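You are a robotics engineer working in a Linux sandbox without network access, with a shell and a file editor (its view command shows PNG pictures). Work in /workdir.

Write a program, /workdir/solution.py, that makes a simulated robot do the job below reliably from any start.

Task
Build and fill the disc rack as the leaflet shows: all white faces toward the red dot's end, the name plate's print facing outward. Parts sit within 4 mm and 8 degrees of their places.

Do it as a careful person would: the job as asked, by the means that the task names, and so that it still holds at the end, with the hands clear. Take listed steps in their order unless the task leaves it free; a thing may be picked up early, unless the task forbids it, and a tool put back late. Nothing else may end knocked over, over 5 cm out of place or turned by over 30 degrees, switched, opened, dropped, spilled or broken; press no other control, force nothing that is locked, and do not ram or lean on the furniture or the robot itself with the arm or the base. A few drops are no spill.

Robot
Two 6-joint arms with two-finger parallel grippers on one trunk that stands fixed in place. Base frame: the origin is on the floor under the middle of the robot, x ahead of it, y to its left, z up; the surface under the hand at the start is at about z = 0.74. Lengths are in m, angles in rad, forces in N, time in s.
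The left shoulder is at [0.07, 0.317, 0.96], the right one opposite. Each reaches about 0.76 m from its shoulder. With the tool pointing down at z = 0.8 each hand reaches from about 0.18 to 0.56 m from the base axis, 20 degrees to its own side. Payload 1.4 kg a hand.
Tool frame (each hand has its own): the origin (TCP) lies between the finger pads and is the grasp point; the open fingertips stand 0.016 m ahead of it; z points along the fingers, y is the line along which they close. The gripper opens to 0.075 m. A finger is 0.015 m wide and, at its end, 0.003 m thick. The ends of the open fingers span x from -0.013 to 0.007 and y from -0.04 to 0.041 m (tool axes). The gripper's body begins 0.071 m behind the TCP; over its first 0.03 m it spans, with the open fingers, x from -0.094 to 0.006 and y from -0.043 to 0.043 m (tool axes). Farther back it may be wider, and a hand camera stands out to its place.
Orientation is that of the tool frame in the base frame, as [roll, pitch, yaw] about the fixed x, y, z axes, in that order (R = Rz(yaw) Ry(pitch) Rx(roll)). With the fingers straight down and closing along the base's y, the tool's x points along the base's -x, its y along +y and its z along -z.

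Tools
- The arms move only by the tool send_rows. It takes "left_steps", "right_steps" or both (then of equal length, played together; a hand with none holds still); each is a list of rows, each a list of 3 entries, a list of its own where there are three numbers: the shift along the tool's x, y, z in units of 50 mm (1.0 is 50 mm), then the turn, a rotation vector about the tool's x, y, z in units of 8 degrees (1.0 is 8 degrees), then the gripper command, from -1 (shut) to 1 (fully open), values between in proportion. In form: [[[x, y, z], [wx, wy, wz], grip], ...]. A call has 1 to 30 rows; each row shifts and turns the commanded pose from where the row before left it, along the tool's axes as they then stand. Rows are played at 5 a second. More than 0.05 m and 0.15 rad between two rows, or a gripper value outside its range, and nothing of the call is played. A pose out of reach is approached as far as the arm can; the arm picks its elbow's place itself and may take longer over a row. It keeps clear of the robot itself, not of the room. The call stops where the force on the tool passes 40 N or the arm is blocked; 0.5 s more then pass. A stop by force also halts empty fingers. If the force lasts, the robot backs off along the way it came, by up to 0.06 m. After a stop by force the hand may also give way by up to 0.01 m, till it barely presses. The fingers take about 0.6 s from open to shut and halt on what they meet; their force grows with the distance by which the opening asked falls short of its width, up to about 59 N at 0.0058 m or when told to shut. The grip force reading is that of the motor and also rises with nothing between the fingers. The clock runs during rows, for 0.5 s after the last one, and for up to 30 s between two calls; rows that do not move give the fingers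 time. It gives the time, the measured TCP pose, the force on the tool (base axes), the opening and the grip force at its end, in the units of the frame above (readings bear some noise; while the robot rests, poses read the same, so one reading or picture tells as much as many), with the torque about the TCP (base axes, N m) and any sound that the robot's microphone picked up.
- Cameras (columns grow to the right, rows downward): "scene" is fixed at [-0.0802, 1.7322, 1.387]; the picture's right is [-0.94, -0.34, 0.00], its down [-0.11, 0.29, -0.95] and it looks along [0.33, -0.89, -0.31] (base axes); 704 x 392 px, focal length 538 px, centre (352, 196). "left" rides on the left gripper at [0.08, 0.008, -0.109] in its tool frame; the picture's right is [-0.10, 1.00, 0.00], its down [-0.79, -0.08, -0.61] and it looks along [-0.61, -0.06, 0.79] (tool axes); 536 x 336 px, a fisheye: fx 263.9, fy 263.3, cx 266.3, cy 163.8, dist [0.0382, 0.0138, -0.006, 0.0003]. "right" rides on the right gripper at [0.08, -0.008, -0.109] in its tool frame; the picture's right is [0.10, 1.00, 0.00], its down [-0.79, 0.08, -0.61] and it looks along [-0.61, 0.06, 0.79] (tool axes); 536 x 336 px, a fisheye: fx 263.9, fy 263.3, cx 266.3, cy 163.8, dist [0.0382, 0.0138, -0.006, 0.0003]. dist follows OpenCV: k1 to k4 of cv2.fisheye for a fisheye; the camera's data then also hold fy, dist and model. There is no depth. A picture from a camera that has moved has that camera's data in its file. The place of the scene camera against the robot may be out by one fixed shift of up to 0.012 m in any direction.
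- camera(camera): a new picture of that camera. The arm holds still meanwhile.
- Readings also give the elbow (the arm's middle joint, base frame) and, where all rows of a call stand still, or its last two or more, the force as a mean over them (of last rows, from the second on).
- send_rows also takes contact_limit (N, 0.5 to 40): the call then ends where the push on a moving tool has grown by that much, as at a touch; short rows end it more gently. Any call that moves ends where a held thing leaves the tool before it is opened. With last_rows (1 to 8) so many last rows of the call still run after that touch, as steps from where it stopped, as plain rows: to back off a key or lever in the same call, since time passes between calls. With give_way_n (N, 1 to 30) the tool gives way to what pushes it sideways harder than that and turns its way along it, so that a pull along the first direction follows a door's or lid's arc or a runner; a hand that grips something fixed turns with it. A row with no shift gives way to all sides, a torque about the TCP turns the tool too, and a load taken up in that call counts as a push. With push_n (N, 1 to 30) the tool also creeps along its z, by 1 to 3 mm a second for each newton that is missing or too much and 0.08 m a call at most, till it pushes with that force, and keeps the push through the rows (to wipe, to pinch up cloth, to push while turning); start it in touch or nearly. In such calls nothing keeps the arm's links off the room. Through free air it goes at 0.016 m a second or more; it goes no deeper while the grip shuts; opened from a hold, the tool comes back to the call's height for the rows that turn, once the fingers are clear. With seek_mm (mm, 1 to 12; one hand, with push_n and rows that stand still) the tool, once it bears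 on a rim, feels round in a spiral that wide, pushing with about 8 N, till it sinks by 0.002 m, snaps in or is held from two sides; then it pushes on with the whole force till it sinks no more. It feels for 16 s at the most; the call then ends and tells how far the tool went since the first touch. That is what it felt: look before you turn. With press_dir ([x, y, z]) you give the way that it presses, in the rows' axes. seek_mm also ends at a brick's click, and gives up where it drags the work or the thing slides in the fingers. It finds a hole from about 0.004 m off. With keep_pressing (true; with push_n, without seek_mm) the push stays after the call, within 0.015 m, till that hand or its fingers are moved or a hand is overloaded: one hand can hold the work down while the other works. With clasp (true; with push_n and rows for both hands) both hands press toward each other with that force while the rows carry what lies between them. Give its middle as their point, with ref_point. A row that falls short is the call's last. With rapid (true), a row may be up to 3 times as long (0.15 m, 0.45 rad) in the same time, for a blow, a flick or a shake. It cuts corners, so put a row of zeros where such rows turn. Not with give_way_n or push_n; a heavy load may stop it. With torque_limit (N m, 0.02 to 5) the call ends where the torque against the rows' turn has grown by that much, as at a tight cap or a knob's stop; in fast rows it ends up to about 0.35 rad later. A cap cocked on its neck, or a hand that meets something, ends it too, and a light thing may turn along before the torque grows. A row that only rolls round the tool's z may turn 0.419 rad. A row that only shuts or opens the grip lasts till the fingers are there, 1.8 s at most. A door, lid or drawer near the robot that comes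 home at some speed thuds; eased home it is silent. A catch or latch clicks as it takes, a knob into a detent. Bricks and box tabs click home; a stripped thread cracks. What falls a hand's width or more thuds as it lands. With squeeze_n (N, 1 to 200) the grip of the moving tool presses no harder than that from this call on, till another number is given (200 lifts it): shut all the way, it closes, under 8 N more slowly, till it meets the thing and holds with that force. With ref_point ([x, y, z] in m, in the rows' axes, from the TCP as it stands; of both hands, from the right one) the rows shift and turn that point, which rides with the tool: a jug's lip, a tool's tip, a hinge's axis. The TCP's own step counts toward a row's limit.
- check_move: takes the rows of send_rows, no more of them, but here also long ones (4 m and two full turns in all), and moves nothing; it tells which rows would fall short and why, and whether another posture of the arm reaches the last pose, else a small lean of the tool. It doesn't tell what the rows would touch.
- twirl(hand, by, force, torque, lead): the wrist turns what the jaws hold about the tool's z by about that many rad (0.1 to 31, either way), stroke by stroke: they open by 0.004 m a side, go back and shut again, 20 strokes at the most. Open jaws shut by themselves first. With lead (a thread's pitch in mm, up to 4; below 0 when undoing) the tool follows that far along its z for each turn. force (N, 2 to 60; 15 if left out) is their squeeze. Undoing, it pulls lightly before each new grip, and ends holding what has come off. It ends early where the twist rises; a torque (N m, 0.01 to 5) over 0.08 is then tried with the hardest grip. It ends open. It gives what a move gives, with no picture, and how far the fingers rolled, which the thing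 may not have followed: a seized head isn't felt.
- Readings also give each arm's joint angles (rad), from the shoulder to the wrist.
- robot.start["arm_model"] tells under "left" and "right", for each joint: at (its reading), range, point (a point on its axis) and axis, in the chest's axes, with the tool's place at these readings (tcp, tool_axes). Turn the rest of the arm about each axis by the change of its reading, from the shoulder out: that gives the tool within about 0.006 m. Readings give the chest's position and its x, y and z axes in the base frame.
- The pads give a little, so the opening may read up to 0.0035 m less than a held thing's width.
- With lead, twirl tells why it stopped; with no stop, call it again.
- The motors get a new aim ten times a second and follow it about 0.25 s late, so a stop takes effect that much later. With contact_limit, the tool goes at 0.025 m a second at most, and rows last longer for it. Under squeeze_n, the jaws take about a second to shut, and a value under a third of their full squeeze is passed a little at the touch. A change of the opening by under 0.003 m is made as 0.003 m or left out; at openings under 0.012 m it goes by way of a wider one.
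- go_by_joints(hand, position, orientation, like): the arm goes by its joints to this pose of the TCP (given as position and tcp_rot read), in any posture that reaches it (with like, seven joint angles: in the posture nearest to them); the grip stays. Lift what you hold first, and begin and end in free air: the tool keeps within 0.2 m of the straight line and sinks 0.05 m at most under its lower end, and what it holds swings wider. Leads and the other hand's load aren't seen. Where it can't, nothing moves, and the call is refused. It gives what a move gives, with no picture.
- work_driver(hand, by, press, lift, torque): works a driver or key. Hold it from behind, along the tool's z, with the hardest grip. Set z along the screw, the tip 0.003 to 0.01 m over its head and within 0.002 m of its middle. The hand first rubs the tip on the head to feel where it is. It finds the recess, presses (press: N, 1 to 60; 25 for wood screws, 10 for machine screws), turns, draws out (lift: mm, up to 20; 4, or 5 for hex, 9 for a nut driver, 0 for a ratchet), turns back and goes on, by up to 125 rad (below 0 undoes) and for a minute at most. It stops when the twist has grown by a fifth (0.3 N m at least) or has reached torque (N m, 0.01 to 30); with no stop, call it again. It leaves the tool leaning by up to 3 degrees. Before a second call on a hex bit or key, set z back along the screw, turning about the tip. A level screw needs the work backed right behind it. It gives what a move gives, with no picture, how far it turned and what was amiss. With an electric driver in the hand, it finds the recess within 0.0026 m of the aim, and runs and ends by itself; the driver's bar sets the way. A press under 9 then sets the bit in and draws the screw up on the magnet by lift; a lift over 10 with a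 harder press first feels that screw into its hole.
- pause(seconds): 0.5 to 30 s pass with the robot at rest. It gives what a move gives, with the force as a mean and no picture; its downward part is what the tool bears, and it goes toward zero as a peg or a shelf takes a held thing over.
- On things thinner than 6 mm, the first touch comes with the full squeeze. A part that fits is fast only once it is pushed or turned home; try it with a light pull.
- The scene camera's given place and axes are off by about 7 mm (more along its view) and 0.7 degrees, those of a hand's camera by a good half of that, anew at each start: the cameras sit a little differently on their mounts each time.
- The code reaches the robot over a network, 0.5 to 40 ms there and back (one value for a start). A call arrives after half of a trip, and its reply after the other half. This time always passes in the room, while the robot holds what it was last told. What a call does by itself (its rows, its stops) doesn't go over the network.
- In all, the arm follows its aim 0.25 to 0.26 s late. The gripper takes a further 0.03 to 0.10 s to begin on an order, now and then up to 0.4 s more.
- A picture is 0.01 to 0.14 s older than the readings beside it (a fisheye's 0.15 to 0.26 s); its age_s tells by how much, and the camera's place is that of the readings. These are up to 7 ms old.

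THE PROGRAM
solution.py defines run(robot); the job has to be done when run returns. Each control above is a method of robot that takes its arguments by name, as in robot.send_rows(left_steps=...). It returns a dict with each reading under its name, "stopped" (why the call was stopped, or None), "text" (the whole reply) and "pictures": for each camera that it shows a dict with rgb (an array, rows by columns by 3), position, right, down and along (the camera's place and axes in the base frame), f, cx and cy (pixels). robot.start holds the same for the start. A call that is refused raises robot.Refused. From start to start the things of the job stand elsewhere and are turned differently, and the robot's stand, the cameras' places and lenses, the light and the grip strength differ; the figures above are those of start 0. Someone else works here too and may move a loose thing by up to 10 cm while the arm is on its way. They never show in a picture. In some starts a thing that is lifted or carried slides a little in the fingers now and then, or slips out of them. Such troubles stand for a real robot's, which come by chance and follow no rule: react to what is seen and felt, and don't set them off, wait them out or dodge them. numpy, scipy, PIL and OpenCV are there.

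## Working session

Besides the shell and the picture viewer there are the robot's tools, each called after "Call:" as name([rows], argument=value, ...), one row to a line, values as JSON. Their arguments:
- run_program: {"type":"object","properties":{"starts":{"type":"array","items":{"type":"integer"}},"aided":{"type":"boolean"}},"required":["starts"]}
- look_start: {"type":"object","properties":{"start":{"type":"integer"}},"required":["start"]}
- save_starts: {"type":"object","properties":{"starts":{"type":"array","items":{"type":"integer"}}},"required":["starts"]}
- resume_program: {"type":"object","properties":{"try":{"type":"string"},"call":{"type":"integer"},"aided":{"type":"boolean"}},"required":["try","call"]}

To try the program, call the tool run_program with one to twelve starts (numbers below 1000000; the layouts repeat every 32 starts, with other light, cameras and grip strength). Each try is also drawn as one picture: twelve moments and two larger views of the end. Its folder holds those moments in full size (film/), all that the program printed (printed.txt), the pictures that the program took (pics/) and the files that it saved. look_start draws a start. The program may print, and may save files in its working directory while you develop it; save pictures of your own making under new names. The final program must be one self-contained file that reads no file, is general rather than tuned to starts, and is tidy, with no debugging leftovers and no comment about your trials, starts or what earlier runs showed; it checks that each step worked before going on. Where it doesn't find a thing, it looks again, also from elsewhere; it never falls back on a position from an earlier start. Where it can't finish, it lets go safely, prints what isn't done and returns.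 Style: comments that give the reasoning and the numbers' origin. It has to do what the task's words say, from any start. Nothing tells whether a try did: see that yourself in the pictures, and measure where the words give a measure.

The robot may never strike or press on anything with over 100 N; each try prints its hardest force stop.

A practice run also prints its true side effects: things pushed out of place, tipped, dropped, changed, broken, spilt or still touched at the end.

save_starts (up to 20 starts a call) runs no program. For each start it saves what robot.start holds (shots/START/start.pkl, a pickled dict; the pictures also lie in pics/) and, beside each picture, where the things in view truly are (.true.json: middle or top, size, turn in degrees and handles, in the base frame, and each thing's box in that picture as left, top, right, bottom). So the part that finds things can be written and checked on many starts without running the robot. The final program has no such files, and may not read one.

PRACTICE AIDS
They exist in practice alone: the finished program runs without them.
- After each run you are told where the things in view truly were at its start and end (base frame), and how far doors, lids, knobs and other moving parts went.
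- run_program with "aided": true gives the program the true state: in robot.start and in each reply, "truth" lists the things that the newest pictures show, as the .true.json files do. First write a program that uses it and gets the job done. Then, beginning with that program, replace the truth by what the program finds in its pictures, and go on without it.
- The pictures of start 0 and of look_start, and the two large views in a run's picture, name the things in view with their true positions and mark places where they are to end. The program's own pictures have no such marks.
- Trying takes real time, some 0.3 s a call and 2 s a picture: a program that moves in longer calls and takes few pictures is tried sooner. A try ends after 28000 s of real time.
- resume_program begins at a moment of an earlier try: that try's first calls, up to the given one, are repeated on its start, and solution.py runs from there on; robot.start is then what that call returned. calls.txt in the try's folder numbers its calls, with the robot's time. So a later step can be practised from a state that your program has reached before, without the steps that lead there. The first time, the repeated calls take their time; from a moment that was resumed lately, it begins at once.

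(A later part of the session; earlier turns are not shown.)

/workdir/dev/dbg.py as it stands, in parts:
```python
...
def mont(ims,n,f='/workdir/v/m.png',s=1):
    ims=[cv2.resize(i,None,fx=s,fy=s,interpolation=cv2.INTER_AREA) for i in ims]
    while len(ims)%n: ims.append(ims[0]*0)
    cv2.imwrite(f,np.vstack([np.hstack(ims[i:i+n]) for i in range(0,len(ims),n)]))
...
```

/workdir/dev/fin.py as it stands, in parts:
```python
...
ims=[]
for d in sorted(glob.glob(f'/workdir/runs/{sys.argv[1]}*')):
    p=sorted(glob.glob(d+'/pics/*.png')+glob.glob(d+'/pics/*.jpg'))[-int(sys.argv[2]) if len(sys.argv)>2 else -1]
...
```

```bash
cd /workdir && sed -n 1395,1720p solution.py
```

```text
    gaps = Plinth().gaps(np.array([(inverse(frame) @ place)[:3, 3] for frame in way]))
    return gaps.min() < min(gaps[0] - 2 * MM, Disc.size[1] / 2 + 14 * MM)


def towing(plinth, arm, movable=()):
    """The plinth's poses, from the present one on, on the best way to slide it toward the arm:
    first lengthwise, then crosswise. Up to 0.5 m from its foot the hand can stay nearly upright,
    where it is the most exact, and past 0.51 m it can't put the name plate in. Under x = 0.4 its
    camera meets the shelf. Starting at all has to gain 2 cm, and so has each disc in the way."""
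    here = plinth.world()
    sockets = np.vstack([PLATE_SEAT[:3, 3], apply(RAIL_SEAT, GAPS[:, None] * X * MM)])
    discs = [thing.world() for thing in movable if isinstance(thing.shape, Disc)]
    enough = min(room_on_way(plinth, [here], movable), 0.012) - 3 * MM

    def cost(step):
        ends = apply(here @ shift(*step), sockets)[:, :2]
        spans = length(ends - arm.base[:2])
        return (max(spans.max(), 0.5) + 3 * max(spans[0], 0.51) - min(ends[:, 0].min(), 0.4)
                + 0.15 * abs(step).sum() + 0.02 * step.any())

    def hand_follows(way):
        tools = [frame @ inverse(here) @ arm.world() for frame in way[1:]]
        return (min(map(arm.slack, tools)) > 0
                and arm.clearance(tools, arm.opening, [plinth]).min() > TIGHT)

    least, best = cost(np.zeros(2)), [here]
    for step in sorted(np.array(list(product(range(-8, 9), range(-12, 13)))) * 0.02, key=cost):
        if cost(step) >= least:
            break
        way, corner = [here], step * (1, 0)
        for start, end in ((0 * step, corner), (corner, step)):
            legs = np.linspace(start, end, 1 + round(length(end - start) / 0.02))
            way += [here @ shift(*leg) for leg in legs[1:]]
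        total = cost(step) + 0.02 * sum(swept(way, disc) for disc in discs)
        if (total < least and room_on_way(plinth, way, movable) > enough
                and plinth.belief.floor[cells_under(plinth, way[-1])].mean() < 0.15
                and (not arm.load() or hand_follows(way))):
            least, best = total, way
    return best


# ---------------------------------------------------------------------------------------------
# The job
# ---------------------------------------------------------------------------------------------

# Spots whose pictures together cover the bench that the arms reach, the middle first. A second
# round, 13 cm to the right, shows what the hand hid in the first.
LOOKOUTS = np.array([(x, y - aside) for aside in (0, 0.13) for x, y in [
    (0.42, 0.3), (0.42, -0.12), (0.24, -0.08), (0.24, 0.22), (0.62, -0.08), (0.42, 0.55),
    (0.4, -0.38), (0.62, 0.22), (0.42, 0.06), (0.22, -0.35), (0.62, -0.35), (0.22, 0.46),
    (0.62, 0.5)]])


def in_fingers(held, slide_mm):
    """The doubt about a part in the fingers. The pads fix it across them; between them it can
    slide, mostly down and out of the hand, and turn."""
    closing, out = np.eye(3)[abs(held[1:3, :3]).argmax(1)]
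    return doubt(np.where(closing, 0.2, np.where(out, slide_mm, 0.5)),
                 np.where(closing, 1.5 * slide_mm, 0.4))


class Entry:
    """The way of a held part into a seat of this depth, in the frame of the seat's parent.
    The joints are soft, so a part that lands on the rim presses with a few newtons only. It
    sticks there, and the next picture shows that it has not sunk.

    Each stage has the depth (mm) that proves it, and its stations: the height over the mouth (mm),
    the shift toward the end wall (mm) and the share of the tilt."""
    STRAIGHT = [(3.5, [(height, 0, 0) for height in (2, 1, 0, -1.5, -3, -5, -7, -9.5)])]
    # A slab has half a millimetre of play all round, which the arm achieves in one direction at
    # best. So it dips one corner in, slides it to the end wall, and rights itself against that.
    CORNER_FIRST = [(2.6, [(1, -3, 1), (-0.5, -3, 1), (-2, -3, 1), (-4.3, -3, 1)]),
                    (3.5, [(-4.3, 0, 1), (-4.3, 3, 1), (-4.3, 5, 1), (-4.5, 5, 0.8), (-5, 5, 0.6),
                           (-6, 5, 0.4), (-7, 4, 0.2), (-8, 2, 0), (-8, 0, 0)])]

    def __init__(self, arm, parent, seat, depth):
        self.arm, self.parent, self.seat, self.depth = arm, parent, seat, depth
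        self.part = arm.load()
        tool = seat @ inverse(self.part.state)
        self.across = abs(tool[:3, 1]).round()
        along = np.cross(Z, self.across)
        self.along = along * np.sign(along @ tool[:3, 0])  # the camera has to see the low corner
        self.corner, self.tilt, self.stages = seat[:3, 3], 0.0, self.STRAIGHT
        if isinstance(self.part.shape, Slab):
            _, width, height = self.part.shape.size
            self.corner = self.corner + self.along * width / 2 - Z * height / 2
            self.tilt, self.stages = 6.5 * MM / width, self.CORNER_FIRST
        # From the corner's place at the mouth: where it is aimed, and where it has got to.
        self.lead = self.got = np.zeros(3)

    def station(self, height_mm, wallward_mm, tilted):
        way = Z * (self.depth + height_mm * MM) + self.along * wallward_mm * MM + self.lead
        return (shift(*self.corner + way) @ turn(np.cross(Z, self.along) * self.tilt * tilted)
                @ shift(*-self.corner) @ self.seat)

    def above(self, height):
        return shift(z=height) @ self.station(*self.stages[0][1][0])

    def lower(self, places, stride=0.035):
        """Move the part through these places, and give how deep it is then seen to be."""
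        arm, part, parent = self.arm, self.part, self.parent
        tools = [parent.world() @ place @ inverse(part.state) for place in places]
        arm.move(*tools, stride=stride, rest=1)
        arm.belief.loosen(arm.slots[6:12], 2.4 * JOINT_PLAY)  # a touch bends the arm
        view = arm.view()
        view.fit(parent.root().family(), tries=3)
        view.fit([part], need=0.1)
        offset = inverse(parent.world()) @ part.world() @ inverse(self.seat)
        self.got = apply(offset, self.corner) - self.corner - Z * self.depth
        return -self.got[2]

    def attempt(self):
        """Go through the stages and on down to the seat. Gives whether the part is in."""
        for number, (proof_mm, rows) in enumerate(self.stages):
            sunk = self.lower([self.station(*row) for row in rows])
            if sunk < proof_mm * MM and number == 0 and abs(self.got @ self.across) < 0.5 * MM:
                sunk = self.lower([self.station(*rows[-1])])  # well aimed: the arm may only lag
            if sunk < proof_mm * MM:
                return False
        # A part that is 10 mm in falls home when let go; pulled out, it could lift the rail.
        home = self.depth - 2.5 * MM
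        return any(self.lower([self.seat], stride=0.004) > enough
                   for enough in (home, home, min(home, 10 * MM)))

    def adjust(self, misses):
        """Aim a little against the last miss. In case the sight is off, stray farther each time,
        on a spiral that steps by the golden angle. A slab that sits askew in the fingers, which
        hardly shows edge-on, catches with its high corner; so the tilt grows too."""
        self.tilt *= 1.06
        miss = np.clip(self.got @ self.across, -1.5 * MM, 1.5 * MM) * self.across
        if self.stages is self.STRAIGHT:
            miss += np.clip(self.got @ self.along, -5 * MM, 5 * MM) * self.along
        stray = np.cos(2.4 * misses) * self.across + np.sin(2.4 * misses) * self.along
        self.lead = 0.1 * MM * misses * stray - 0.3 * miss


class Job:
    def __init__(self, robot):
        self.belief = belief = Belief()
        self.arms = self.left, self.right = Arm(robot, belief, "left"), Arm(robot, belief, "right")
        Body(belief, "shelf", Shelf()).put(None, shift())
        self.plinth = Body(belief, "plinth", Plinth())
        self.holder = Body(belief, "holder", Holder())
        self.leaflet = Body(belief, "leaflet", Leaflet())
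        self.full_rack = Body(belief, "full rack", FullRack())
        self.rail, self.plate = make_rail(belief), make_plate(belief)
        self.dividers = [make_divider(belief, k + 1) for k in range(7)]
        self.discs = [make_disc(belief, k + 1) for k in range(8)]
        self.to_do = [self.rail, *self.dividers, *self.discs, self.plate]
        self.things = [self.plinth, self.holder, self.rail, self.leaflet, *self.to_do[1:]]
        for part, home in zip(self.dividers + [self.plate], DIVIDER_HOMES + [PLATE_HOME]):
            home = shift(*np.array(home) * MM) @ turn(-Z * np.pi / 2 * (part is self.plate))
            part.sockets.append((self.holder, home))
            part.put(self.holder, home, doubt((0.4, 0.4, 0.1), 1))
        self.builder = None  # the arm that has the dividers on its side
        for arm in self.arms:
            arm.view(robot.start["pictures"][arm.name]).fit([arm.hand])

    # -- finding things

    def nearer_arm(self, spot):
        return min(self.arms, key=lambda arm: length(spot - arm.base[:2]))

    def park(self, arm):
        goal = hand_at(arm.base + (0.24, 0.1 * arm.side, 0), 20 * DEG * arm.side)
        if apart(arm.world(), goal) > 0.03:
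            arm.travel(goal)

    def make_room(self, arm):
        self.park(self.right if arm is self.left else self.left)

    def overlook(self, spot, pitches=PITCHES):
        """Take stock from a picture of this spot of the bench, from 0.32 m up. The spot lies 18
        degrees off the fingers' direction, in the part of the picture that the hand leaves free."""
        arm = self.nearer_arm(spot)
        way = spot - arm.base[:2]
        tools = []
        for pitch in pitches:
            tool = hand_at(0 * Z, bearing(way), pitch)
            eye = np.r_[spot - unit(way) * 0.32 * np.tan(pitch + 18 * DEG), TABLE + 0.32]
            tools.append(shift(*eye - (tool @ arm.camera.state)[:3, 3]) @ tool)
        self.make_room(arm)
        steepest = max(tools, key=lambda tool: min(arm.slack(tool), 0.03))
        arm.travel(steepest, opening=None if arm.load() else 0.015)
        arm.move(rest=1)
        view = arm.view()
        if not arm.load():
            view.fit([arm.hand])
        self.take_stock(view)
        return view

    def take_stock(self, view):
        """Check the known things against the picture, and look for the others, large ones first.
        A false match would mislead about the arm. So the things are first fitted all together, and
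        the leaflet, whose print is full of straight edges, is left where it was found."""
        loose = [thing for thing in self.things if thing.loose() and thing is not self.leaflet]
        if loose:
            view.fit([member for thing in loose for member in thing.family()], reach=45)
        for thing in self.things:
            if thing in loose:
                thing.may_have_slid(1, 0.3)
                if not view.fit(thing.family(), need=0.55, tries=3) and view.overlooks(thing):
                    thing.lose()
            if thing.state is None and thing not in self.discs:
                sockets = [socket for socket in thing.sockets if socket[0].known()]
                view.recognise(thing, view.sightings(thing.shape), sockets)
        lost = [disc for disc in self.discs if disc.state is None]
        if self.rail.known():
            lost = [disc for disc in lost if not view.recognise(disc, [], disc.sockets)]
        for place in view.sightings(Disc) if lost else []:
            if lost and view.recognise(lost[0], [place]):
                lost.pop(0)
        view.chart()

    def search(self, wanted, looks=None):
        """Look over the bench till these things are known, first where they were last seen."""
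        spots = list(LOOKOUTS)
        for body in wanted:
            if not body.known() and body.root().last_seen is not None:
                last = body.root().last_seen[:2, 3]
                spots = [last] + sorted(LOOKOUTS, key=lambda spot: length(spot - last))
        for spot in spots[:looks]:
            if not all(body.known() for body in wanted):
                self.overlook(spot)

    def find(self, *wanted):
        self.search(wanted)
        missing = [body.name for body in wanted if not body.known()]
        if missing:
            raise Setback("no picture shows the " + ", ".join(missing))

    def start_afresh(self):
        """One false match can spoil much of what is believed, so measure all of it anew."""
        for arm in self.arms:
            self.park(arm)
            arm.forget_errors()
        for thing in self.things:
            if thing.loose():
                thing.lose()
        self.search(self.things)

    def sight(self, arm, body):
        """Take a picture, and from it the place of this thing. If the picture fits badly, the
        thing may have been nudged; if that doesn't explain it, the thing counts as lost."""
        view, root = arm.view(), body.root()
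        if root.parent:
            seen = view.fit([root], need=0.45)  # the other hand hides much of it
        else:
            # Parts rock a little in their sockets, so a filled rack fits less well than one thing.
            before, need = self.belief.save(), 0.45 if len(root.family()) > 8 else 0.55
            root.may_have_slid(0.7, 0.2)
            seen, at_rest = view.fit(root.family(), need, tries=3), self.belief.save()
            if seen < 0.8:
                self.belief.restore(before)
                root.may_have_slid(8, 3)
                if view.fit(root.family(), need=max(0.62, seen + 0.1)):
                    return view
                self.belief.restore(at_rest)
            if not seen:
                root.lose()
        if not seen:
            raise Setback(f"the {root.name} is not where it was")
        return view

    def check_grip(self, view, part):
        """Find the part in the fingers. It has slid only if that fits clearly better."""
        before = self.belief.save()
        part.put(part.parent, part.gripped, in_fingers(part.gripped, 0.5))
        firm, as_gripped = view.fit([part], need=0.1), self.belief.save()
        self.belief.restore(before)
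        part.put(part.parent, part.gripped, in_fingers(part.gripped, 3))
        if firm < 0.72 and view.fit([part], need=max(0.6, firm + 0.18)):
            part.gripped = part.state
        else:
            self.belief.restore(as_gripped)

    # -- handling

    def aim(self, arm, body, place, within):
        """Bring the tool, or the part that it holds, to a place in the body's frame, by sight."""
        def goal():
            return body.world() @ place @ inverse(arm.load().state if arm.load() else shift())

        for _ in range(4):
            if length((goal() - arm.world())[:3, 3]) > 0.08:
                arm.travel(goal())
            arm.settle(goal(), 0.8 * within)
            view = self.sight(arm, body)
            if arm.load():
                self.check_grip(view, arm.load())
            miss = apart(arm.world(), goal())
            if miss < within:
                return
        if miss > 3 * within:
            raise Setback(f"the hand stays {miss / MM:.0f} mm off its aim at the {body.name}")

    def close_on(self, arm, part, guise, grip):
        """Shut the fingers on the part; guise is the frame in it to which the grip refers.
        The pads give, so the opening may read up to 3.5 mm under the part's width."""
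        arm.move(opening=0, rest=2)
        felt = arm.opening
        if not max(grip.width - 4 * MM, grip.width / 3) < felt < grip.width + 2 * MM:
            arm.move(opening=grip.opening, rest=2)
            if felt < grip.width / 3 and part.parent not in self.arms:
                part.lose()
            raise Setback(f"the fingers shut to {felt / MM:.0f} mm at the {part.name}")
        # The pads square the part up; what the hand missed in their plane stays.
        miss = inverse(arm.world()) @ part.world() @ guise @ grip.tool
        miss = shift(miss[0, 3], 0, miss[2, 3]) @ turn(Y * turn_of(miss))
        part.grip, part.gripped = grip, miss @ inverse(grip.tool)
        part.put(arm, part.gripped, in_fingers(part.gripped, 0.5))

    def take(self, part, pick):
        """Come down on the part in stages, grip it and lift it. The last 3 mm go in one step,
        since fingertips that touch the bench can't be corrected sideways. Beside something tall
        the first stage lies higher, and the aim is finer."""
        arm, grip = pick.arm, pick.grip
        if part.parent is arm:
            return
        guise, up = inverse(part.world()) @ pick.frame, part.world()[2, :3]
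        self.make_room(arm)
        heights = np.arange(0.05, 0.14, 0.02)
        tools = [shift(z=height) @ pick.frame @ grip.tool for height in heights]
        rooms = arm.clearance(tools, grip.opening)
        in_reach = np.array([arm.slack(tool) > 0 for tool in tools])
        first = (in_reach + np.minimum(rooms, ROOMY) - 0.05 * heights).argmax()
```

```bash
cd /workdir && sed -n 1720,2002p solution.py
```

```text
        first = (in_reach + np.minimum(rooms, ROOMY) - 0.05 * heights).argmax()
        arm.travel(tools[first], grip.opening)
        play, beside = max(1 * MM, (grip.opening - grip.width) / 4), max(2 * MM, rooms[0])
        for height, within in ((heights[first], 15 * MM), (18 * MM, play), (3 * MM, 1.5 * MM)):
            self.aim(arm, part, shift(*up * height) @ guise @ grip.tool, min(within, beside))
        arm.move(part.world() @ guise @ grip.tool)
        self.close_on(arm, part, guise, grip)
        arm.rise(0.04)

    def hand_over(self, part, pick, put, held_out):
        """One hand holds the part out in this pose, and the other takes it by its faces."""
        giver, taker, tool = pick.arm, put.arm, put.grip.tool
        self.make_room(giver)
        giver.travel(held_out @ pick.grip.tool)
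        giver.move()
        self.check_grip(giver.view(), part)
        # The arms' errors add up, so the taker keeps wide of the giver till it has seen the part.
        outside = shift(*0.035 * pick.grip.tool[:3, 2]) @ tool @ shift(z=-0.045)
        taker.travel(part.world() @ outside, put.grip.opening)
        self.aim(taker, part, outside, 15 * MM)
        self.aim(taker, part, tool @ shift(z=-0.028), 4 * MM)
        self.aim(taker, part, tool, 1.5 * MM)
        self.close_on(taker, part, shift(), put.grip)
        giver.move(opening=pick.grip.opening, rest=1)
        away = shift(*0.04 * taker.world()[:3, 2])
        giver.move(away @ giver.world() @ shift(z=-0.04), stride=0.02)

    def insert(self, arm, parent, seat, depth):
        """Put the held part into its seat; if it catches, lift it and aim anew. After ten misses
        the grip is in doubt, so the part is set down for a new one (but no disc: it would roll)."""
        entry = Entry(arm, parent, seat, depth)
        self.make_room(arm)
        arm.travel(parent.world() @ entry.above(33 * MM) @ inverse(entry.part.state))
        self.aim(arm, parent, entry.above(33 * MM), 6 * MM)
        for misses in range(10):
            self.aim(arm, parent, entry.above(2 * MM), 1.3 * MM)
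            unbent = self.belief.save()
            if entry.attempt():
                return
            self.belief.restore(unbent)
            arm.rise(16 * MM - entry.got[2])
            entry.adjust(misses)
        if entry.part not in self.discs:
            self.set_down(arm)
        raise Setback(f"the {entry.part.name} does not go in")

    def let_go(self, arm, parent, place, deviations):
        """Open no wider than the neighbours in the rack allow, and draw the hand up."""
        part = arm.load()
        part.put(parent, place, deviations)
        arm.move(opening=min(arm.opening + 6.5 * MM, part.grip.opening), rest=1)
        arm.rise(0.035)

    def set_down(self, arm, suits=lambda place: True):
        """Put the held part on a free place of the bench that suits."""
        part = arm.load()
        place = next(filter(suits, free_places(part, arm, part.grip)), None)
        if place is None:
            for spot in LOOKOUTS[:4]:
                self.overlook(spot)
            raise Setback(f"no free place is known for the {part.name}")
        goal = place @ inverse(part.state)
        self.make_room(arm)
        arm.travel(shift(z=0.04) @ goal)
        arm.settle(shift(z=0.015) @ goal, 3 * MM)
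        arm.move(shift(z=-1 * MM) @ goal, stride=0.005)
        self.let_go(arm, None, shift(*(part.world() - place)[:2, 3]) @ place, doubt(2, 1))

    def rake(self, part):
        """Push a part that no grip reaches toward the open bench, with a stroke of 5 cm. One that
        stands in the holder is pushed toward its middle, and takes it along by some 3 cm."""
        here = part.world()
        around = apply(here, part.shape.points) - here[:3, 3]
        ways = [unit((part.parent.world() - here)[:3, 3] * (X + Y))] if part.parent else spokes(24)

        def loss(stroke):
            way = [shift(*stroke * share) @ here for share in (0.3, 0.6, 1)]
            rooms = [min(room_on_way(part, frames), 0.02) for frames in (way, way[-1:])]
            return length(way[-1][:2, 3] - EASY_SPOT) - 3 * sum(rooms)

        def rear_rim(ahead):
            """The slanting fingers have to start the farther back, the taller the part is."""
            start = here[:3, 3] + ahead * (around @ (ahead - Z / 2)).min()
            return shift(*start) @ turn(Z * bearing(ahead)) @ turn(Y * np.pi / 2)

        # The gain of a whole stroke outweighs any awkward posture.
        frames = [(60 * loss(0.05 * ahead), rear_rim(ahead))
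                  for ahead in ways if loss(0.05 * ahead) < loss(0 * ahead)]
        picks = holds(part, product(self.arms, rakes()), frames, spread=True)
        if not picks:
            part.root().lose()
            raise Setback(f"the {part.name} is out of reach")
        arm, tool = picks[0].arm, picks[0].frame @ picks[0].grip.tool
        self.make_room(arm)
        arm.travel(shift(z=0.04) @ tool, opening=0)
        for height, within in ((40 * MM, 15 * MM), (15 * MM, 3 * MM)):
            self.aim(arm, part, inverse(here) @ shift(z=height) @ tool, within)
        tool = part.world() @ inverse(here) @ tool
        arm.move(tool, shift(*0.05 * picks[0].frame[:3, 2]) @ tool, stride=0.005)
        arm.rise(0.04)
        part.root().lose()

    def tow(self, arm):
        """With the seated rail still in hand, slide the rack nearer if it stands far out. Where a
        joint reverses, its friction lifts the hand by up to 5 mm, so it is aimed 8 mm too low."""
        way = towing(self.plinth, arm)
        if len(way) > 1:
            tool = inverse(self.plinth.world()) @ arm.world()
            pressing = [shift(z=-8 * MM) @ frame @ tool for frame in way]
            arm.move(*pressing, way[-1] @ tool, stride=0.007)
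            arm.settle(way[-1] @ tool, 2 * MM)
            self.plinth.state = way[-1]
            self.plinth.may_have_slid(3, 2)
            self.sight(arm, self.plinth)
            if apart(arm.world(), self.plinth.world() @ tool) > 5 * MM:
                raise Setback("the rail has come off its pegs")

    def back_off(self):
        """After a setback, draw the empty hands back and lift the loaded ones."""
        for arm in sorted(self.arms, key=lambda arm: bool(arm.load())):
            if arm.clearance([arm.world()], arm.opening, load=arm.load())[0] < 0.02:
                if arm.load():
                    arm.rise(0.04)
                else:
                    arm.move(arm.world() @ shift(z=-0.04), stride=0.015)

    # -- the leaflet's steps

    def picks(self, part, place=None):
        """The ways to take the part from where it is, or from this place."""
        if place is None and part.parent in self.arms:
            return [SimpleNamespace(arm=part.parent, grip=part.grip, cost=0)]
        place = part.world() if place is None else place
        frames = [(cost, place @ symmetry @ turn(Y * lean * DEG)) for symmetry in part.symmetries
                  for lean, cost in part.leans.items() if not lean or place[2, 2] > 0.9]
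        return holds(part, product(self.arms, part.grips), frames, spread=True)

    def relay(self, part, suits):
        """Bring the part to a place on the bench that suits. True once it is there."""
        self.find(part)
        picks = self.picks(part)
        if picks:
            self.take(part, picks[0])
            self.set_down(picks[0].arm, suits)
        elif part is not self.rail and part.parent in (None, self.holder):
            self.rake(part)
        else:
            part.root().lose()
            raise Setback(f"the {part.name} is out of reach")
        return bool(picks)

    def clear_site(self):
        """Move the discs that lie where the rack is to be towed, or that it would shut in."""
        def pick_costs():
            return np.array([min([9] + [pick.cost for pick in self.picks(disc)]) for disc in discs])

        self.find(self.plinth, self.holder)
        self.builder = self.nearer_arm(self.holder.world()[:2, 3])
        discs = [disc for disc in self.discs if disc.known()]
        way = towing(self.plinth, self.builder, [self.rail, *discs])
        self.full_rack.put(None, way[-1])
        later = pick_costs()
        self.full_rack.lose()
        in_the_way = [disc for disc, harder in zip(discs, later - pick_costs())
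                      if harder > 0.4 or swept(way, disc.world())]
        for disc in in_the_way:
            self.persist(self.relay, disc, lambda place: not swept(way, place))

    def read_plate(self):
        """Look at the name plate aslant, to see on which side the print is."""
        self.find(self.plate)
        view = self.overlook(self.plate.world()[:2, 3], PITCHES[PITCHES > 12 * DEG])
        if self.plate.known() and not view.confirms(self.plate):
            self.plate.state = self.plate.state @ turn(Z * np.pi)
        return self.plate.known()

    def advance(self, alike, parent, seat, depth):
        """Put one of these parts into the seat and give it, or bring one to a place from which that
        can be done. Near ones go first, as they are in the way to the far ones. One that has
        fallen goes last, when the others no longer hem it in."""
        def seated(part):
            return part.parent is parent and length((part.state - seat)[:3, 3]) < 3 * MM

        def rank(part):
            return (not seated(part), part.parent not in (*self.arms, parent), not part.known(),
                    part.fallen, length(part.world()[:2, 3]) if part.loose() else 0)

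        self.search(alike, looks=2)
        part = min(alike, key=rank)
        self.find(parent, part)
        if seated(part):
            return part
        ways = product(self.arms, [grip for grip in part.grips if abs(grip.tool[0, 1]) > 0.9])
        frames = [(0, parent.world() @ seat @ symmetry) for symmetry in part.symmetries]
        puts = holds(part, ways, frames, spread=False, headroom=depth + 0.03)
        if not puts:
            raise Setback(f"the place of the {part.name} is out of reach")
        # Rather set the part down and grip it anew than put it in with an awkward hand.
        puts = [put for put in puts if put.cost < puts[0].cost + (1.5 if part.parent else 0.7)]
        plan = best_plan(part, self.picks(part), puts)
        if not plan:
            self.relay(part, lambda place: best_plan(
                part, [pick for pick in self.picks(part, place) if pick.cost < 1], puts))
            return None
        pick, put, held_out = plan
        arm, guise = put.arm, inverse(parent.world()) @ put.frame
        self.take(part, pick)
        if arm is not pick.arm:
            self.hand_over(part, pick, put, held_out)
        self.insert(arm, parent, guise, depth)
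        if part is self.rail and arm is self.builder:
            self.tow(arm)
        self.let_go(arm, parent, seat, doubt(0.4, 0.2 if part is self.rail else 0.7))
        arm.move()
        view = self.sight(arm, parent)
        # Pale wood on pale wood shows only half of its edges.
        if view.support([part]) < 0.3 or not view.confirms(part):
            part.lose()
            raise Setback(f"the {part.name} does not show in its place")
        return part

    def persist(self, step, *arguments):
        """Repeat a step till it is done. It begins each time from what is known by then."""
        setback = None
        for attempt in range(12):
            try:
                if setback:
                    print(f"Trying again, as {setback}.")
                    self.back_off()
                    if attempt == 6:
                        self.start_afresh()
                outcome = step(*arguments)
                if outcome:
                    return outcome
                setback = None
            except Setback as new:
                setback = new
                for arm in self.arms:
                    arm.failures.append(arm.world())
        raise setback or Setback("moving the parts about leads nowhere")

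    def install(self, parts, parent, seats, depth):
        for part in parts:
            part.sockets += [(parent, seat) for seat in seats]
        for seat in seats:
            alike = [part for part in parts if part in self.to_do]
            self.to_do.remove(self.persist(self.advance, alike, parent, seat, depth))
            for arm in self.arms:
                arm.failures.clear()

    def build(self):
        try:
            self.search(self.things)
            self.clear_site()
        except Setback as setback:
            print(f"Going on, though {setback}.")  # each step looks again for what it needs
            self.persist(self.clear_hands)
        self.install([self.rail], self.plinth, [RAIL_SEAT], depth=14 * MM)
        self.install(self.dividers, self.rail, DIVIDER_SEATS, depth=18 * MM)
        self.install(self.discs, self.rail, DISC_SEATS, depth=29 * MM)
        self.persist(self.read_plate)
        self.install([self.plate], self.plinth, [PLATE_SEAT], depth=9 * MM)

    def clear_hands(self):
        """Put down what is still held, and bring both hands up and away."""
        self.back_off()
        for arm in self.arms:
            if arm.load():
                self.set_down(arm)
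        for arm in self.arms:
            self.park(arm)
        return True


def run(robot):
    job = Job(robot)
    for work in (job.build, lambda: job.persist(job.clear_hands)):
        try:
            work()
        except Setback as setback:
            print(f"Giving up, as {setback}.")
    if job.to_do:
        print("Not put in: " + ", ".join(part.name for part in job.to_do) + ".")
```

```bash
cd /workdir && head -5 runs/044_start530/calls.txt; ls runs/044_start530/pics | wc -l; ls runs/044_start530/pics/*.png | tail -130 | xargs -n1 basename | tr '\n' ' '; cat dev/dbg.py | head -40
```

```text
1 3.0 s send_rows
2 5.8 s send_rows
3 6.7 s send_rows
4 6.7 s camera
5 14.8 s send_rows
570
512_left.png 519_left.png 522_left.png 524_left.png 526_left.png 530_left.png 535_right.png 537_right.png 542_right.png 545_right.png 547_right.png 553_right.png 556_right.png 558_right.png 563_right.png 567_right.png 569_right.png 574_right.png 577_right.png 581_right.png 584_right.png 590_left.png 593_left.png 596_left.png 599_left.png 602_left.png 606_right.png 610_right.png 614_left.png 617_left.png 621_right.png 624_right.png 628_left.png 632_left.png 635_left.png 638_left.png 642_right.png 645_right.png 649_left.png 653_right.png 658_left.png 662_right.png 665_right.png 669_right.png 672_right.png 676_right.png 680_right.png 684_right.png 687_right.png 691_right.png 694_right.png 696_right.png 698_right.png 701_right.png 707_right.png 711_left.png 713_left.png 715_left.png 722_left.png 725_left.png 727_left.png 729_left.png 733_left.png 737_right.png 739_right.png 741_right.png 748_right.png 751_left.png 753_left.png 756_left.png 759_left.png 766_left.png 768_left.png 770_left.png 772_left.png 776_left.png 780_right.png 782_right.png 784_right.png 791_right.png 794_left.png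 797_left.png 800_left.png 803_left.png 810_left.png 813_left.png 816_left.png 818_left.png 820_left.png 824_left.png 828_right.png 830_right.png 832_right.png 839_right.png 842_left.png 845_left.png 847_left.png 849_left.png 856_left.png 859_left.png 861_left.png 863_left.png 867_left.png 871_right.png 873_right.png 875_right.png 881_right.png 885_left.png 887_left.png 890_left.png 892_left.png 899_left.png 901_left.png 903_left.png 905_left.png 909_left.png 912_left.png 916_right.png 918_right.png 920_right.png 922_right.png 935_right.png 937_right.png 939_right.png 945_right.png 947_right.png 949_right.png 951_right.png 953_right.png 957_right.png """development helpers: load src parts, overlays"""
import glob, pickle, json, types, sys, os, time
os.environ.setdefault('OMP_NUM_THREADS','1')
import numpy as np, cv2
np.set_printoptions(precision=3,suppress=True,linewidth=170)
def load():
    S=types.ModuleType('sol'); sys.modules['sol']=S
    for f in sorted(glob.glob('/workdir/'+os.environ.get('SRC','src')+'/[0-8]*.py')): exec(compile(open(f).read(),f,'exec'),S.__dict__)
    S.Arm.force=np.zeros(3); return S
def overlay(view,bodies=None,s=2,text=''):
    im=cv2.resize(view.picture['rgb'][:,:,::-1],None,fx=s,fy=s,interpolation=cv2.INTER_CUBIC).copy()
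    for b in bodies or [b for b in view.belief.bodies() if type(b.shape).__name__ not in('Shape','Hand','Shelf')]:
        m=view.samples([b])
        if not len(m.pixels): continue
        o,c=view.nearest_edges(m,2)
        for u,w,r in zip(m.pixels,c,o): cv2.circle(im,tuple(((u+.5)*s*16-8).astype(int)),int(6*s),(0,255,0) if w>0 and abs(r)<1 else (255,0,255),-1,cv2.LINE_AA,4)
    cv2.putText(im,text,(5,im.shape[0]-8),0,.4*s,(0,255,255),1,cv2.LINE_AA)
    return im
def mont(ims,n,f='/workdir/v/m.png',s=1):
    ims=[cv2.resize(i,None,fx=s,fy=s,interpolation=cv2.INTER_AREA) for i in ims]
    while len(ims)%n: ims.append(ims[0]*0)
    cv2.imwrite(f,np.vstack([np.hstack(ims[i:i+n]) for i in range(0,len(ims),n)]))
def truth(s):
    th={}
    for f in glob.glob(f'/workdir/shots/{s}/pics/*.true.json'):
        for t in json.load(open(f))['things']: th[(t['name'],tuple(t['centre']))]=t
    return list(th.values())
def brief(S,T): return np.r_[T[:3,3]*1e3,S.turn_of(T)/S.DEG].round(1)
```

```bash
cd /workdir/dev && cat > pm.py <<'E'
import sys,glob,cv2
from dbg import mont
d=glob.glob(f'/workdir/runs/{sys.argv[1]}*')[0]; s=float(sys.argv[2]); n=int(sys.argv[3])
ims=[]
for k in sys.argv[4:]:
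    p=glob.glob(f'{d}/pics/{int(k):03d}_*.png')[0]
    im=cv2.resize(cv2.imread(p),None,fx=s,fy=s,interpolation=cv2.INTER_CUBIC); cv2.putText(im,p.split('/')[-1],(5,im.shape[0]-8),0,.6,(0,255,255),2); ims.append(im)
mont(ims,n)
E
python3 pm.py 044_start530 1 4 590 593 596 599 602 606 610 614 617 621 624 628 632 635 638 642 645 649 653 658
```

```text
(no output)
```

View /workdir/v/m.png

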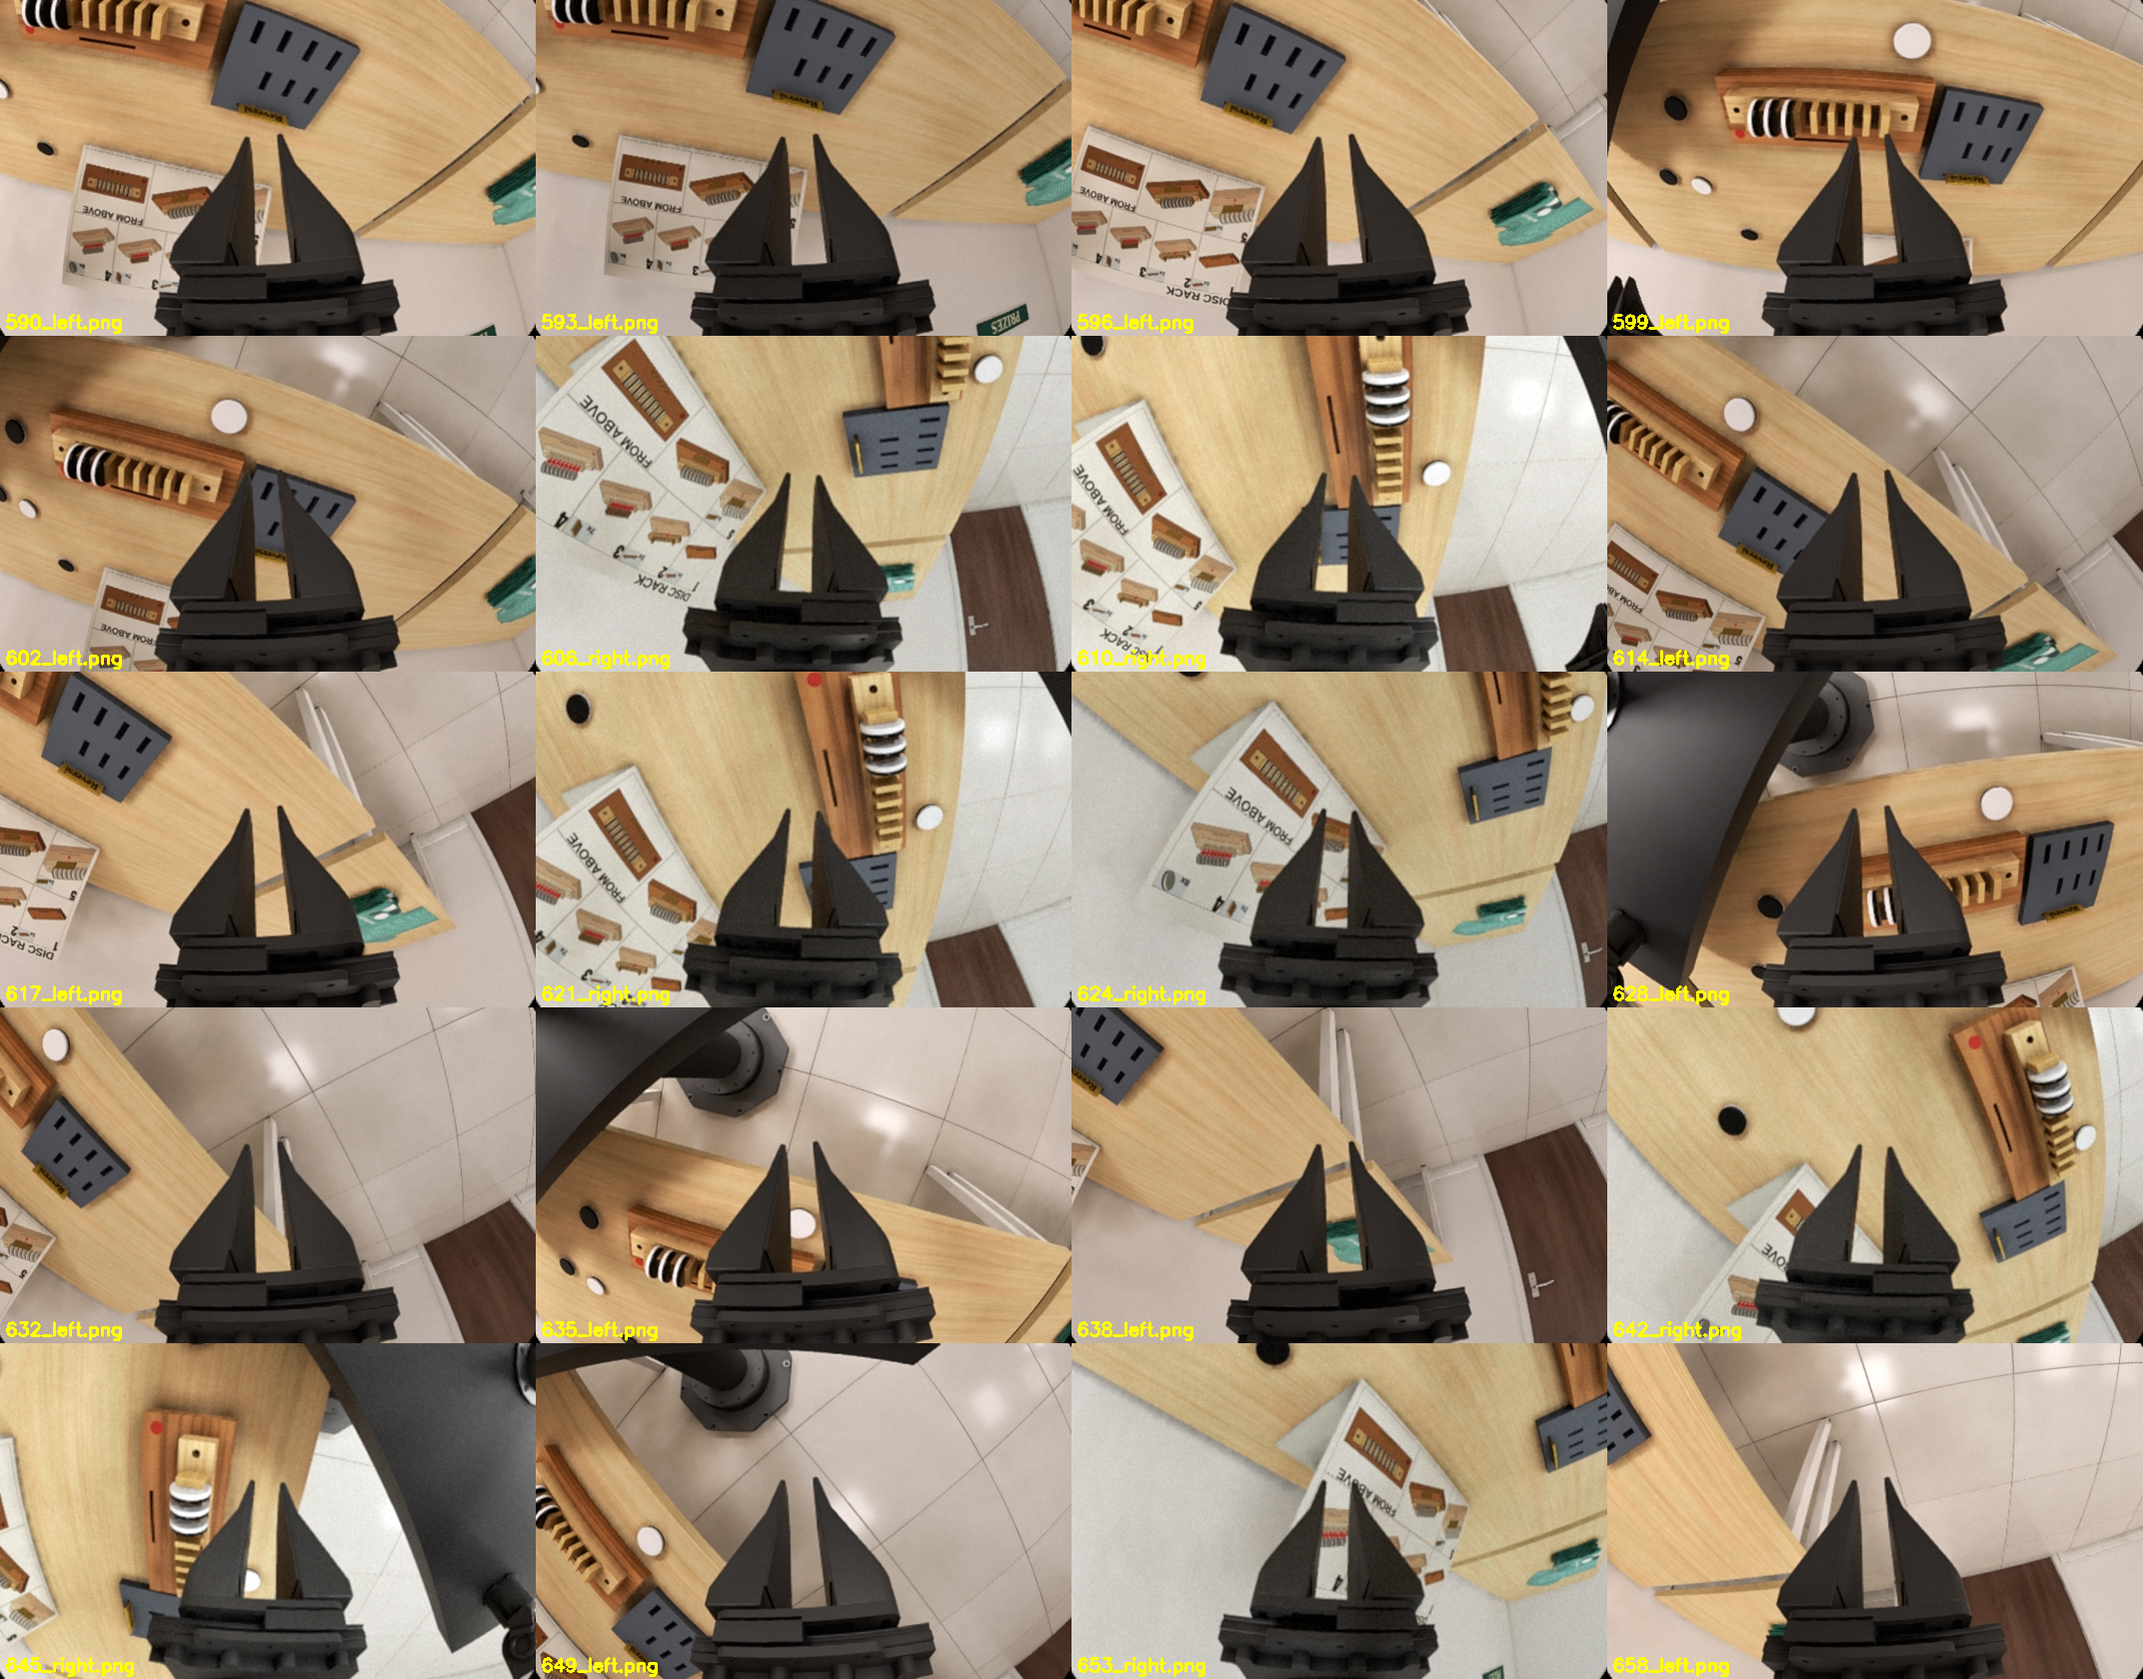

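```bash
cd /workdir/dev && python3 pm.py 044_start530 1 4 535 537 542 545 547 553 556 558 563 567 569 574 691 694 696 698 701 707
```

```text
(no output)
```

View /workdir/v/m.png

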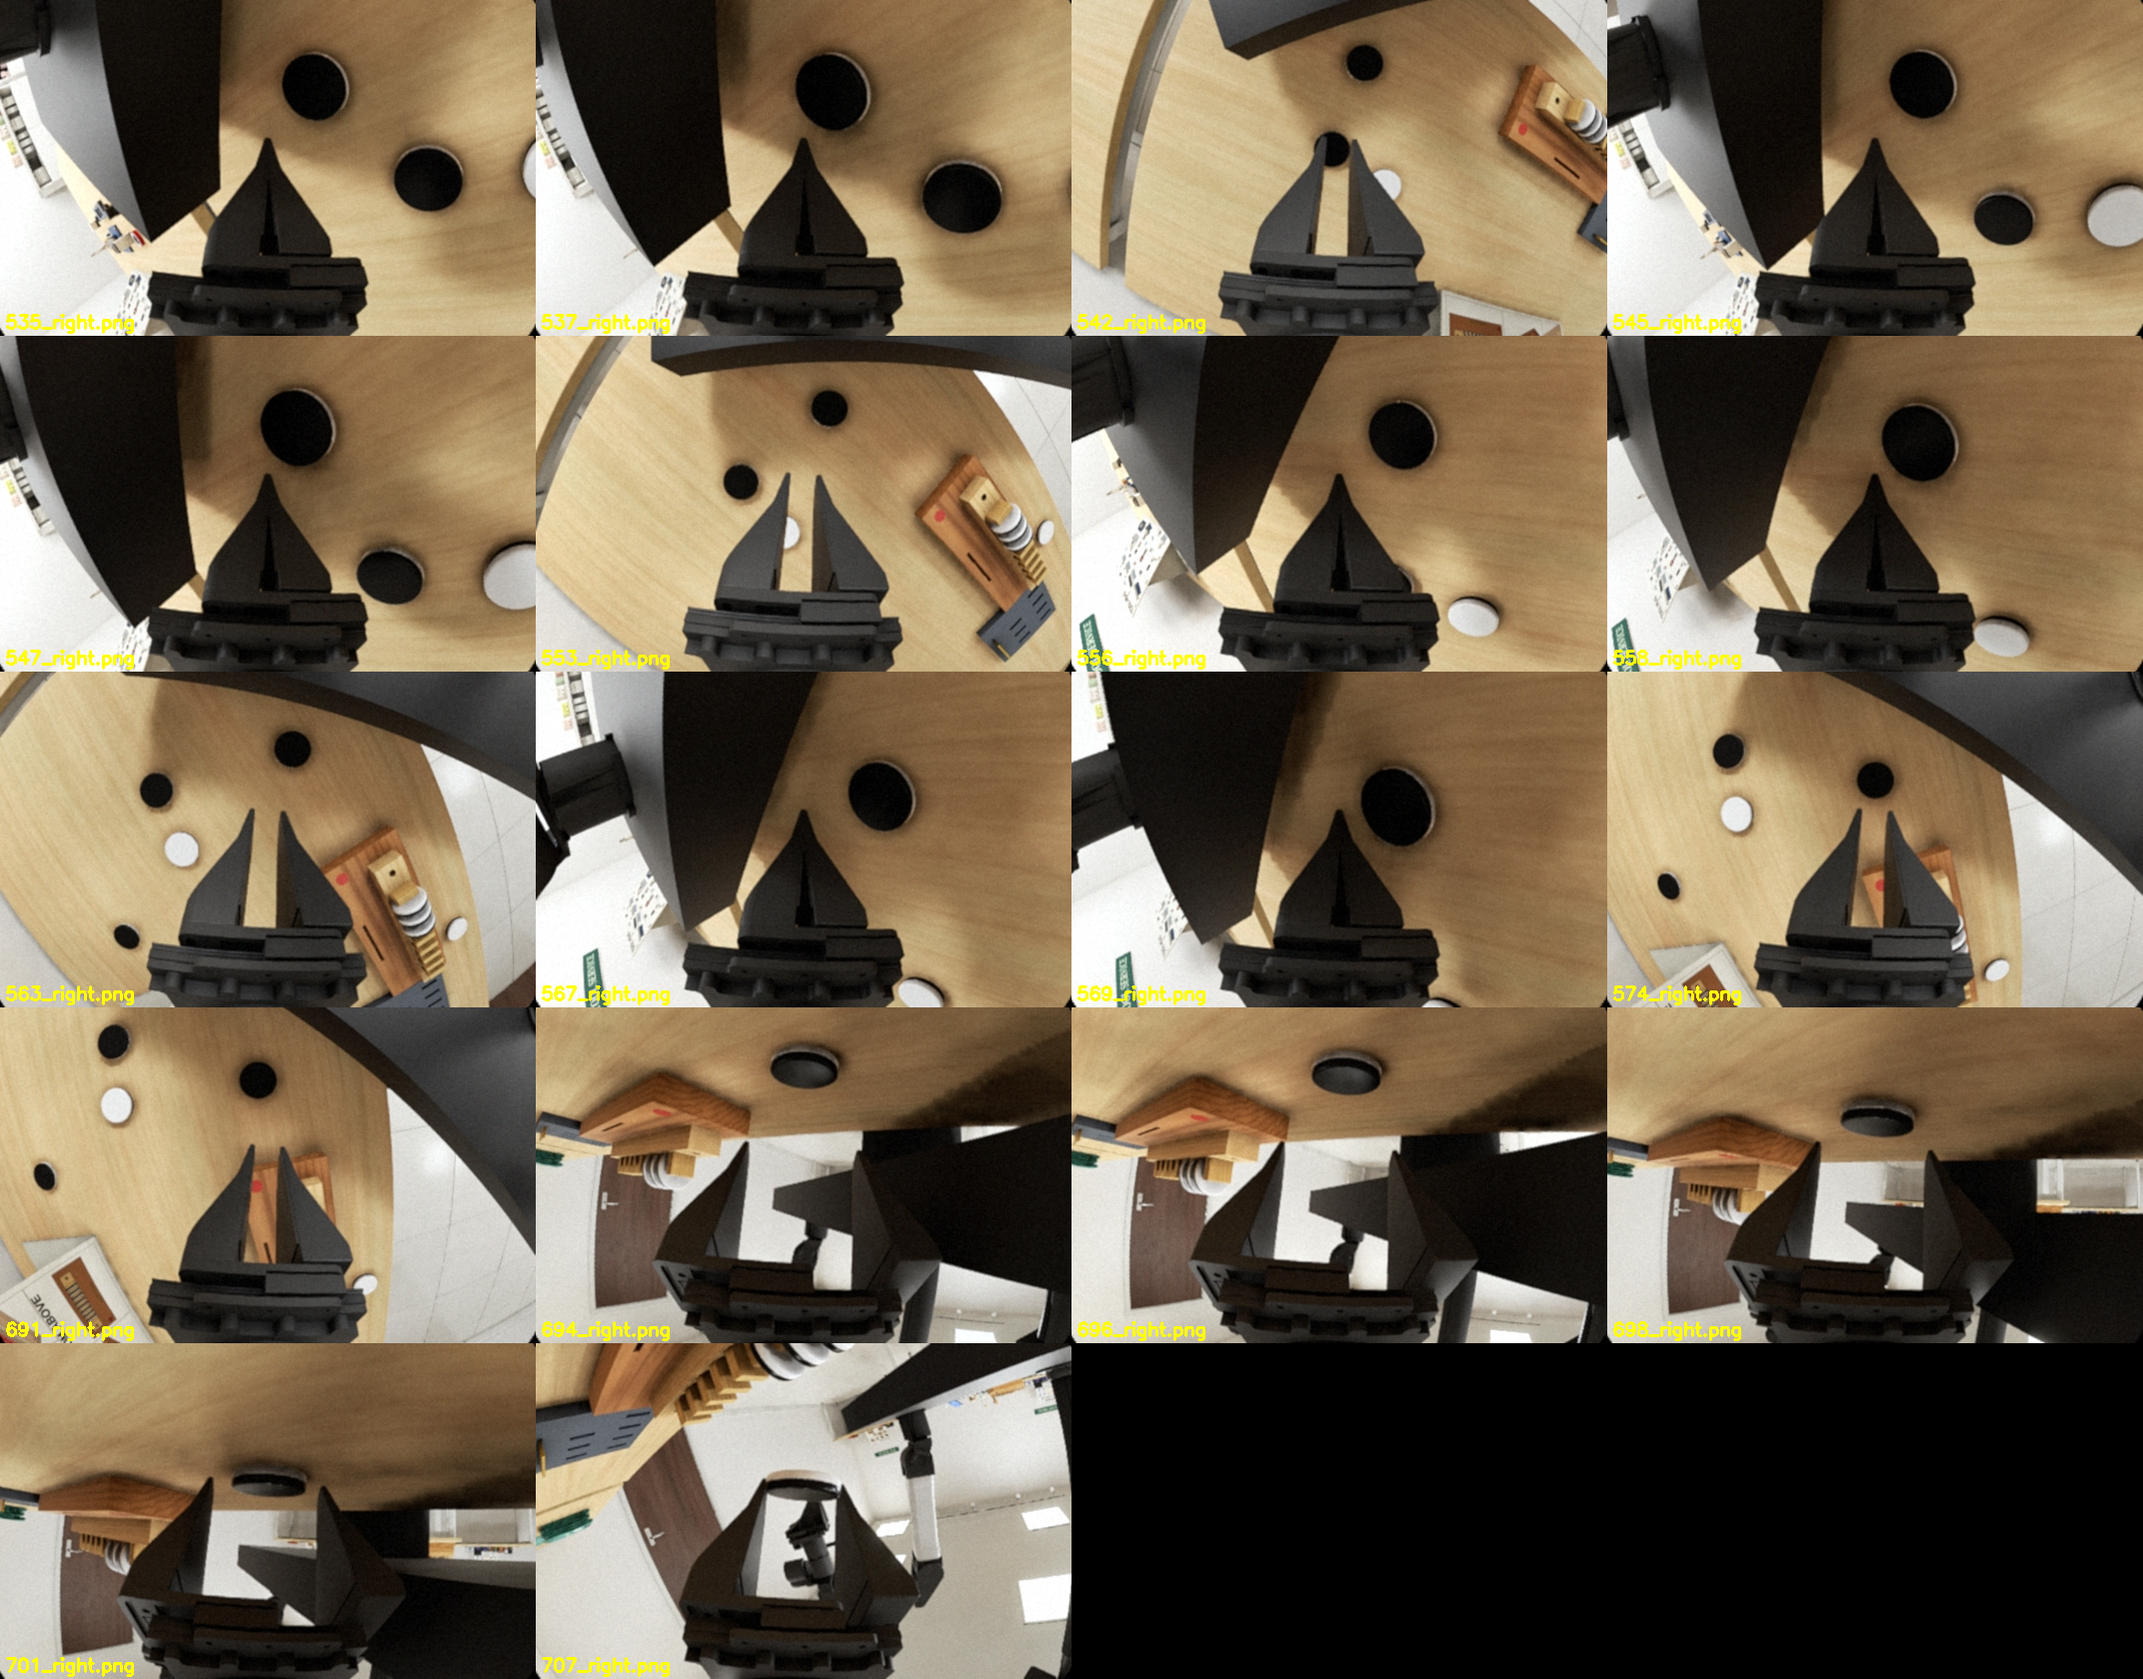

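```bash
cd /workdir/dev && ls ../runs/044_start530/pics/*.png | xargs -n1 basename | tr '\n' ' ' | sed 's/.png//g; s/_left/L/g; s/_right/R/g' | cut -c1-900; python3 pm.py 044_start530 1.3 3 577 581 584
```

```text
000L 000R 000_scene 005L 010R 014R 019L 024R 029L 034R 039L 043L 048R 052R 054R 056R 070R 072R 074R 089L 091L 094L 106L 109L 111L 118L 120L 123L 125L 127L 130L 134L 136L 139L 142L 144L 146L 152L 156L 160L 162L 164L 171L 174L 176L 178L 180L 185L 188L 190L 192L 194L 201L 203L 205L 208L 210L 214L 217L 219L 221L 228L 230L 233L 235L 237L 240L 242L 246L 249L 251L 253L 260L 263L 265L 268L 270L 272L 274L 278L 280L 284L 286L 288L 290L 294L 298L 300L 303L 309L 312L 315L 317L 319L 323L 326L 328L 330L 337L 339L 341L 343L 345L 349L 353L 355L 357L 363L 366L 368L 370L 373L 377L 379L 381L 383L 385L 389L 394R 396R 398R 400R 402R 408R 411L 414L 418L 420L 427L 430L 432L 434L 436L 441L 445R 447R 449R 455R 459L 461L 463L 470L 473L 476L 479L 481L 484L 488L 492R 494R 496R 498R 504R 507L 510L 512L 519L 522L 524L 526L 530L 535R 537R 542R 545R 547R 553R 556R 558R 563R 567R 569R 574R 577R 581R 584R 590L 593L 596L 
```

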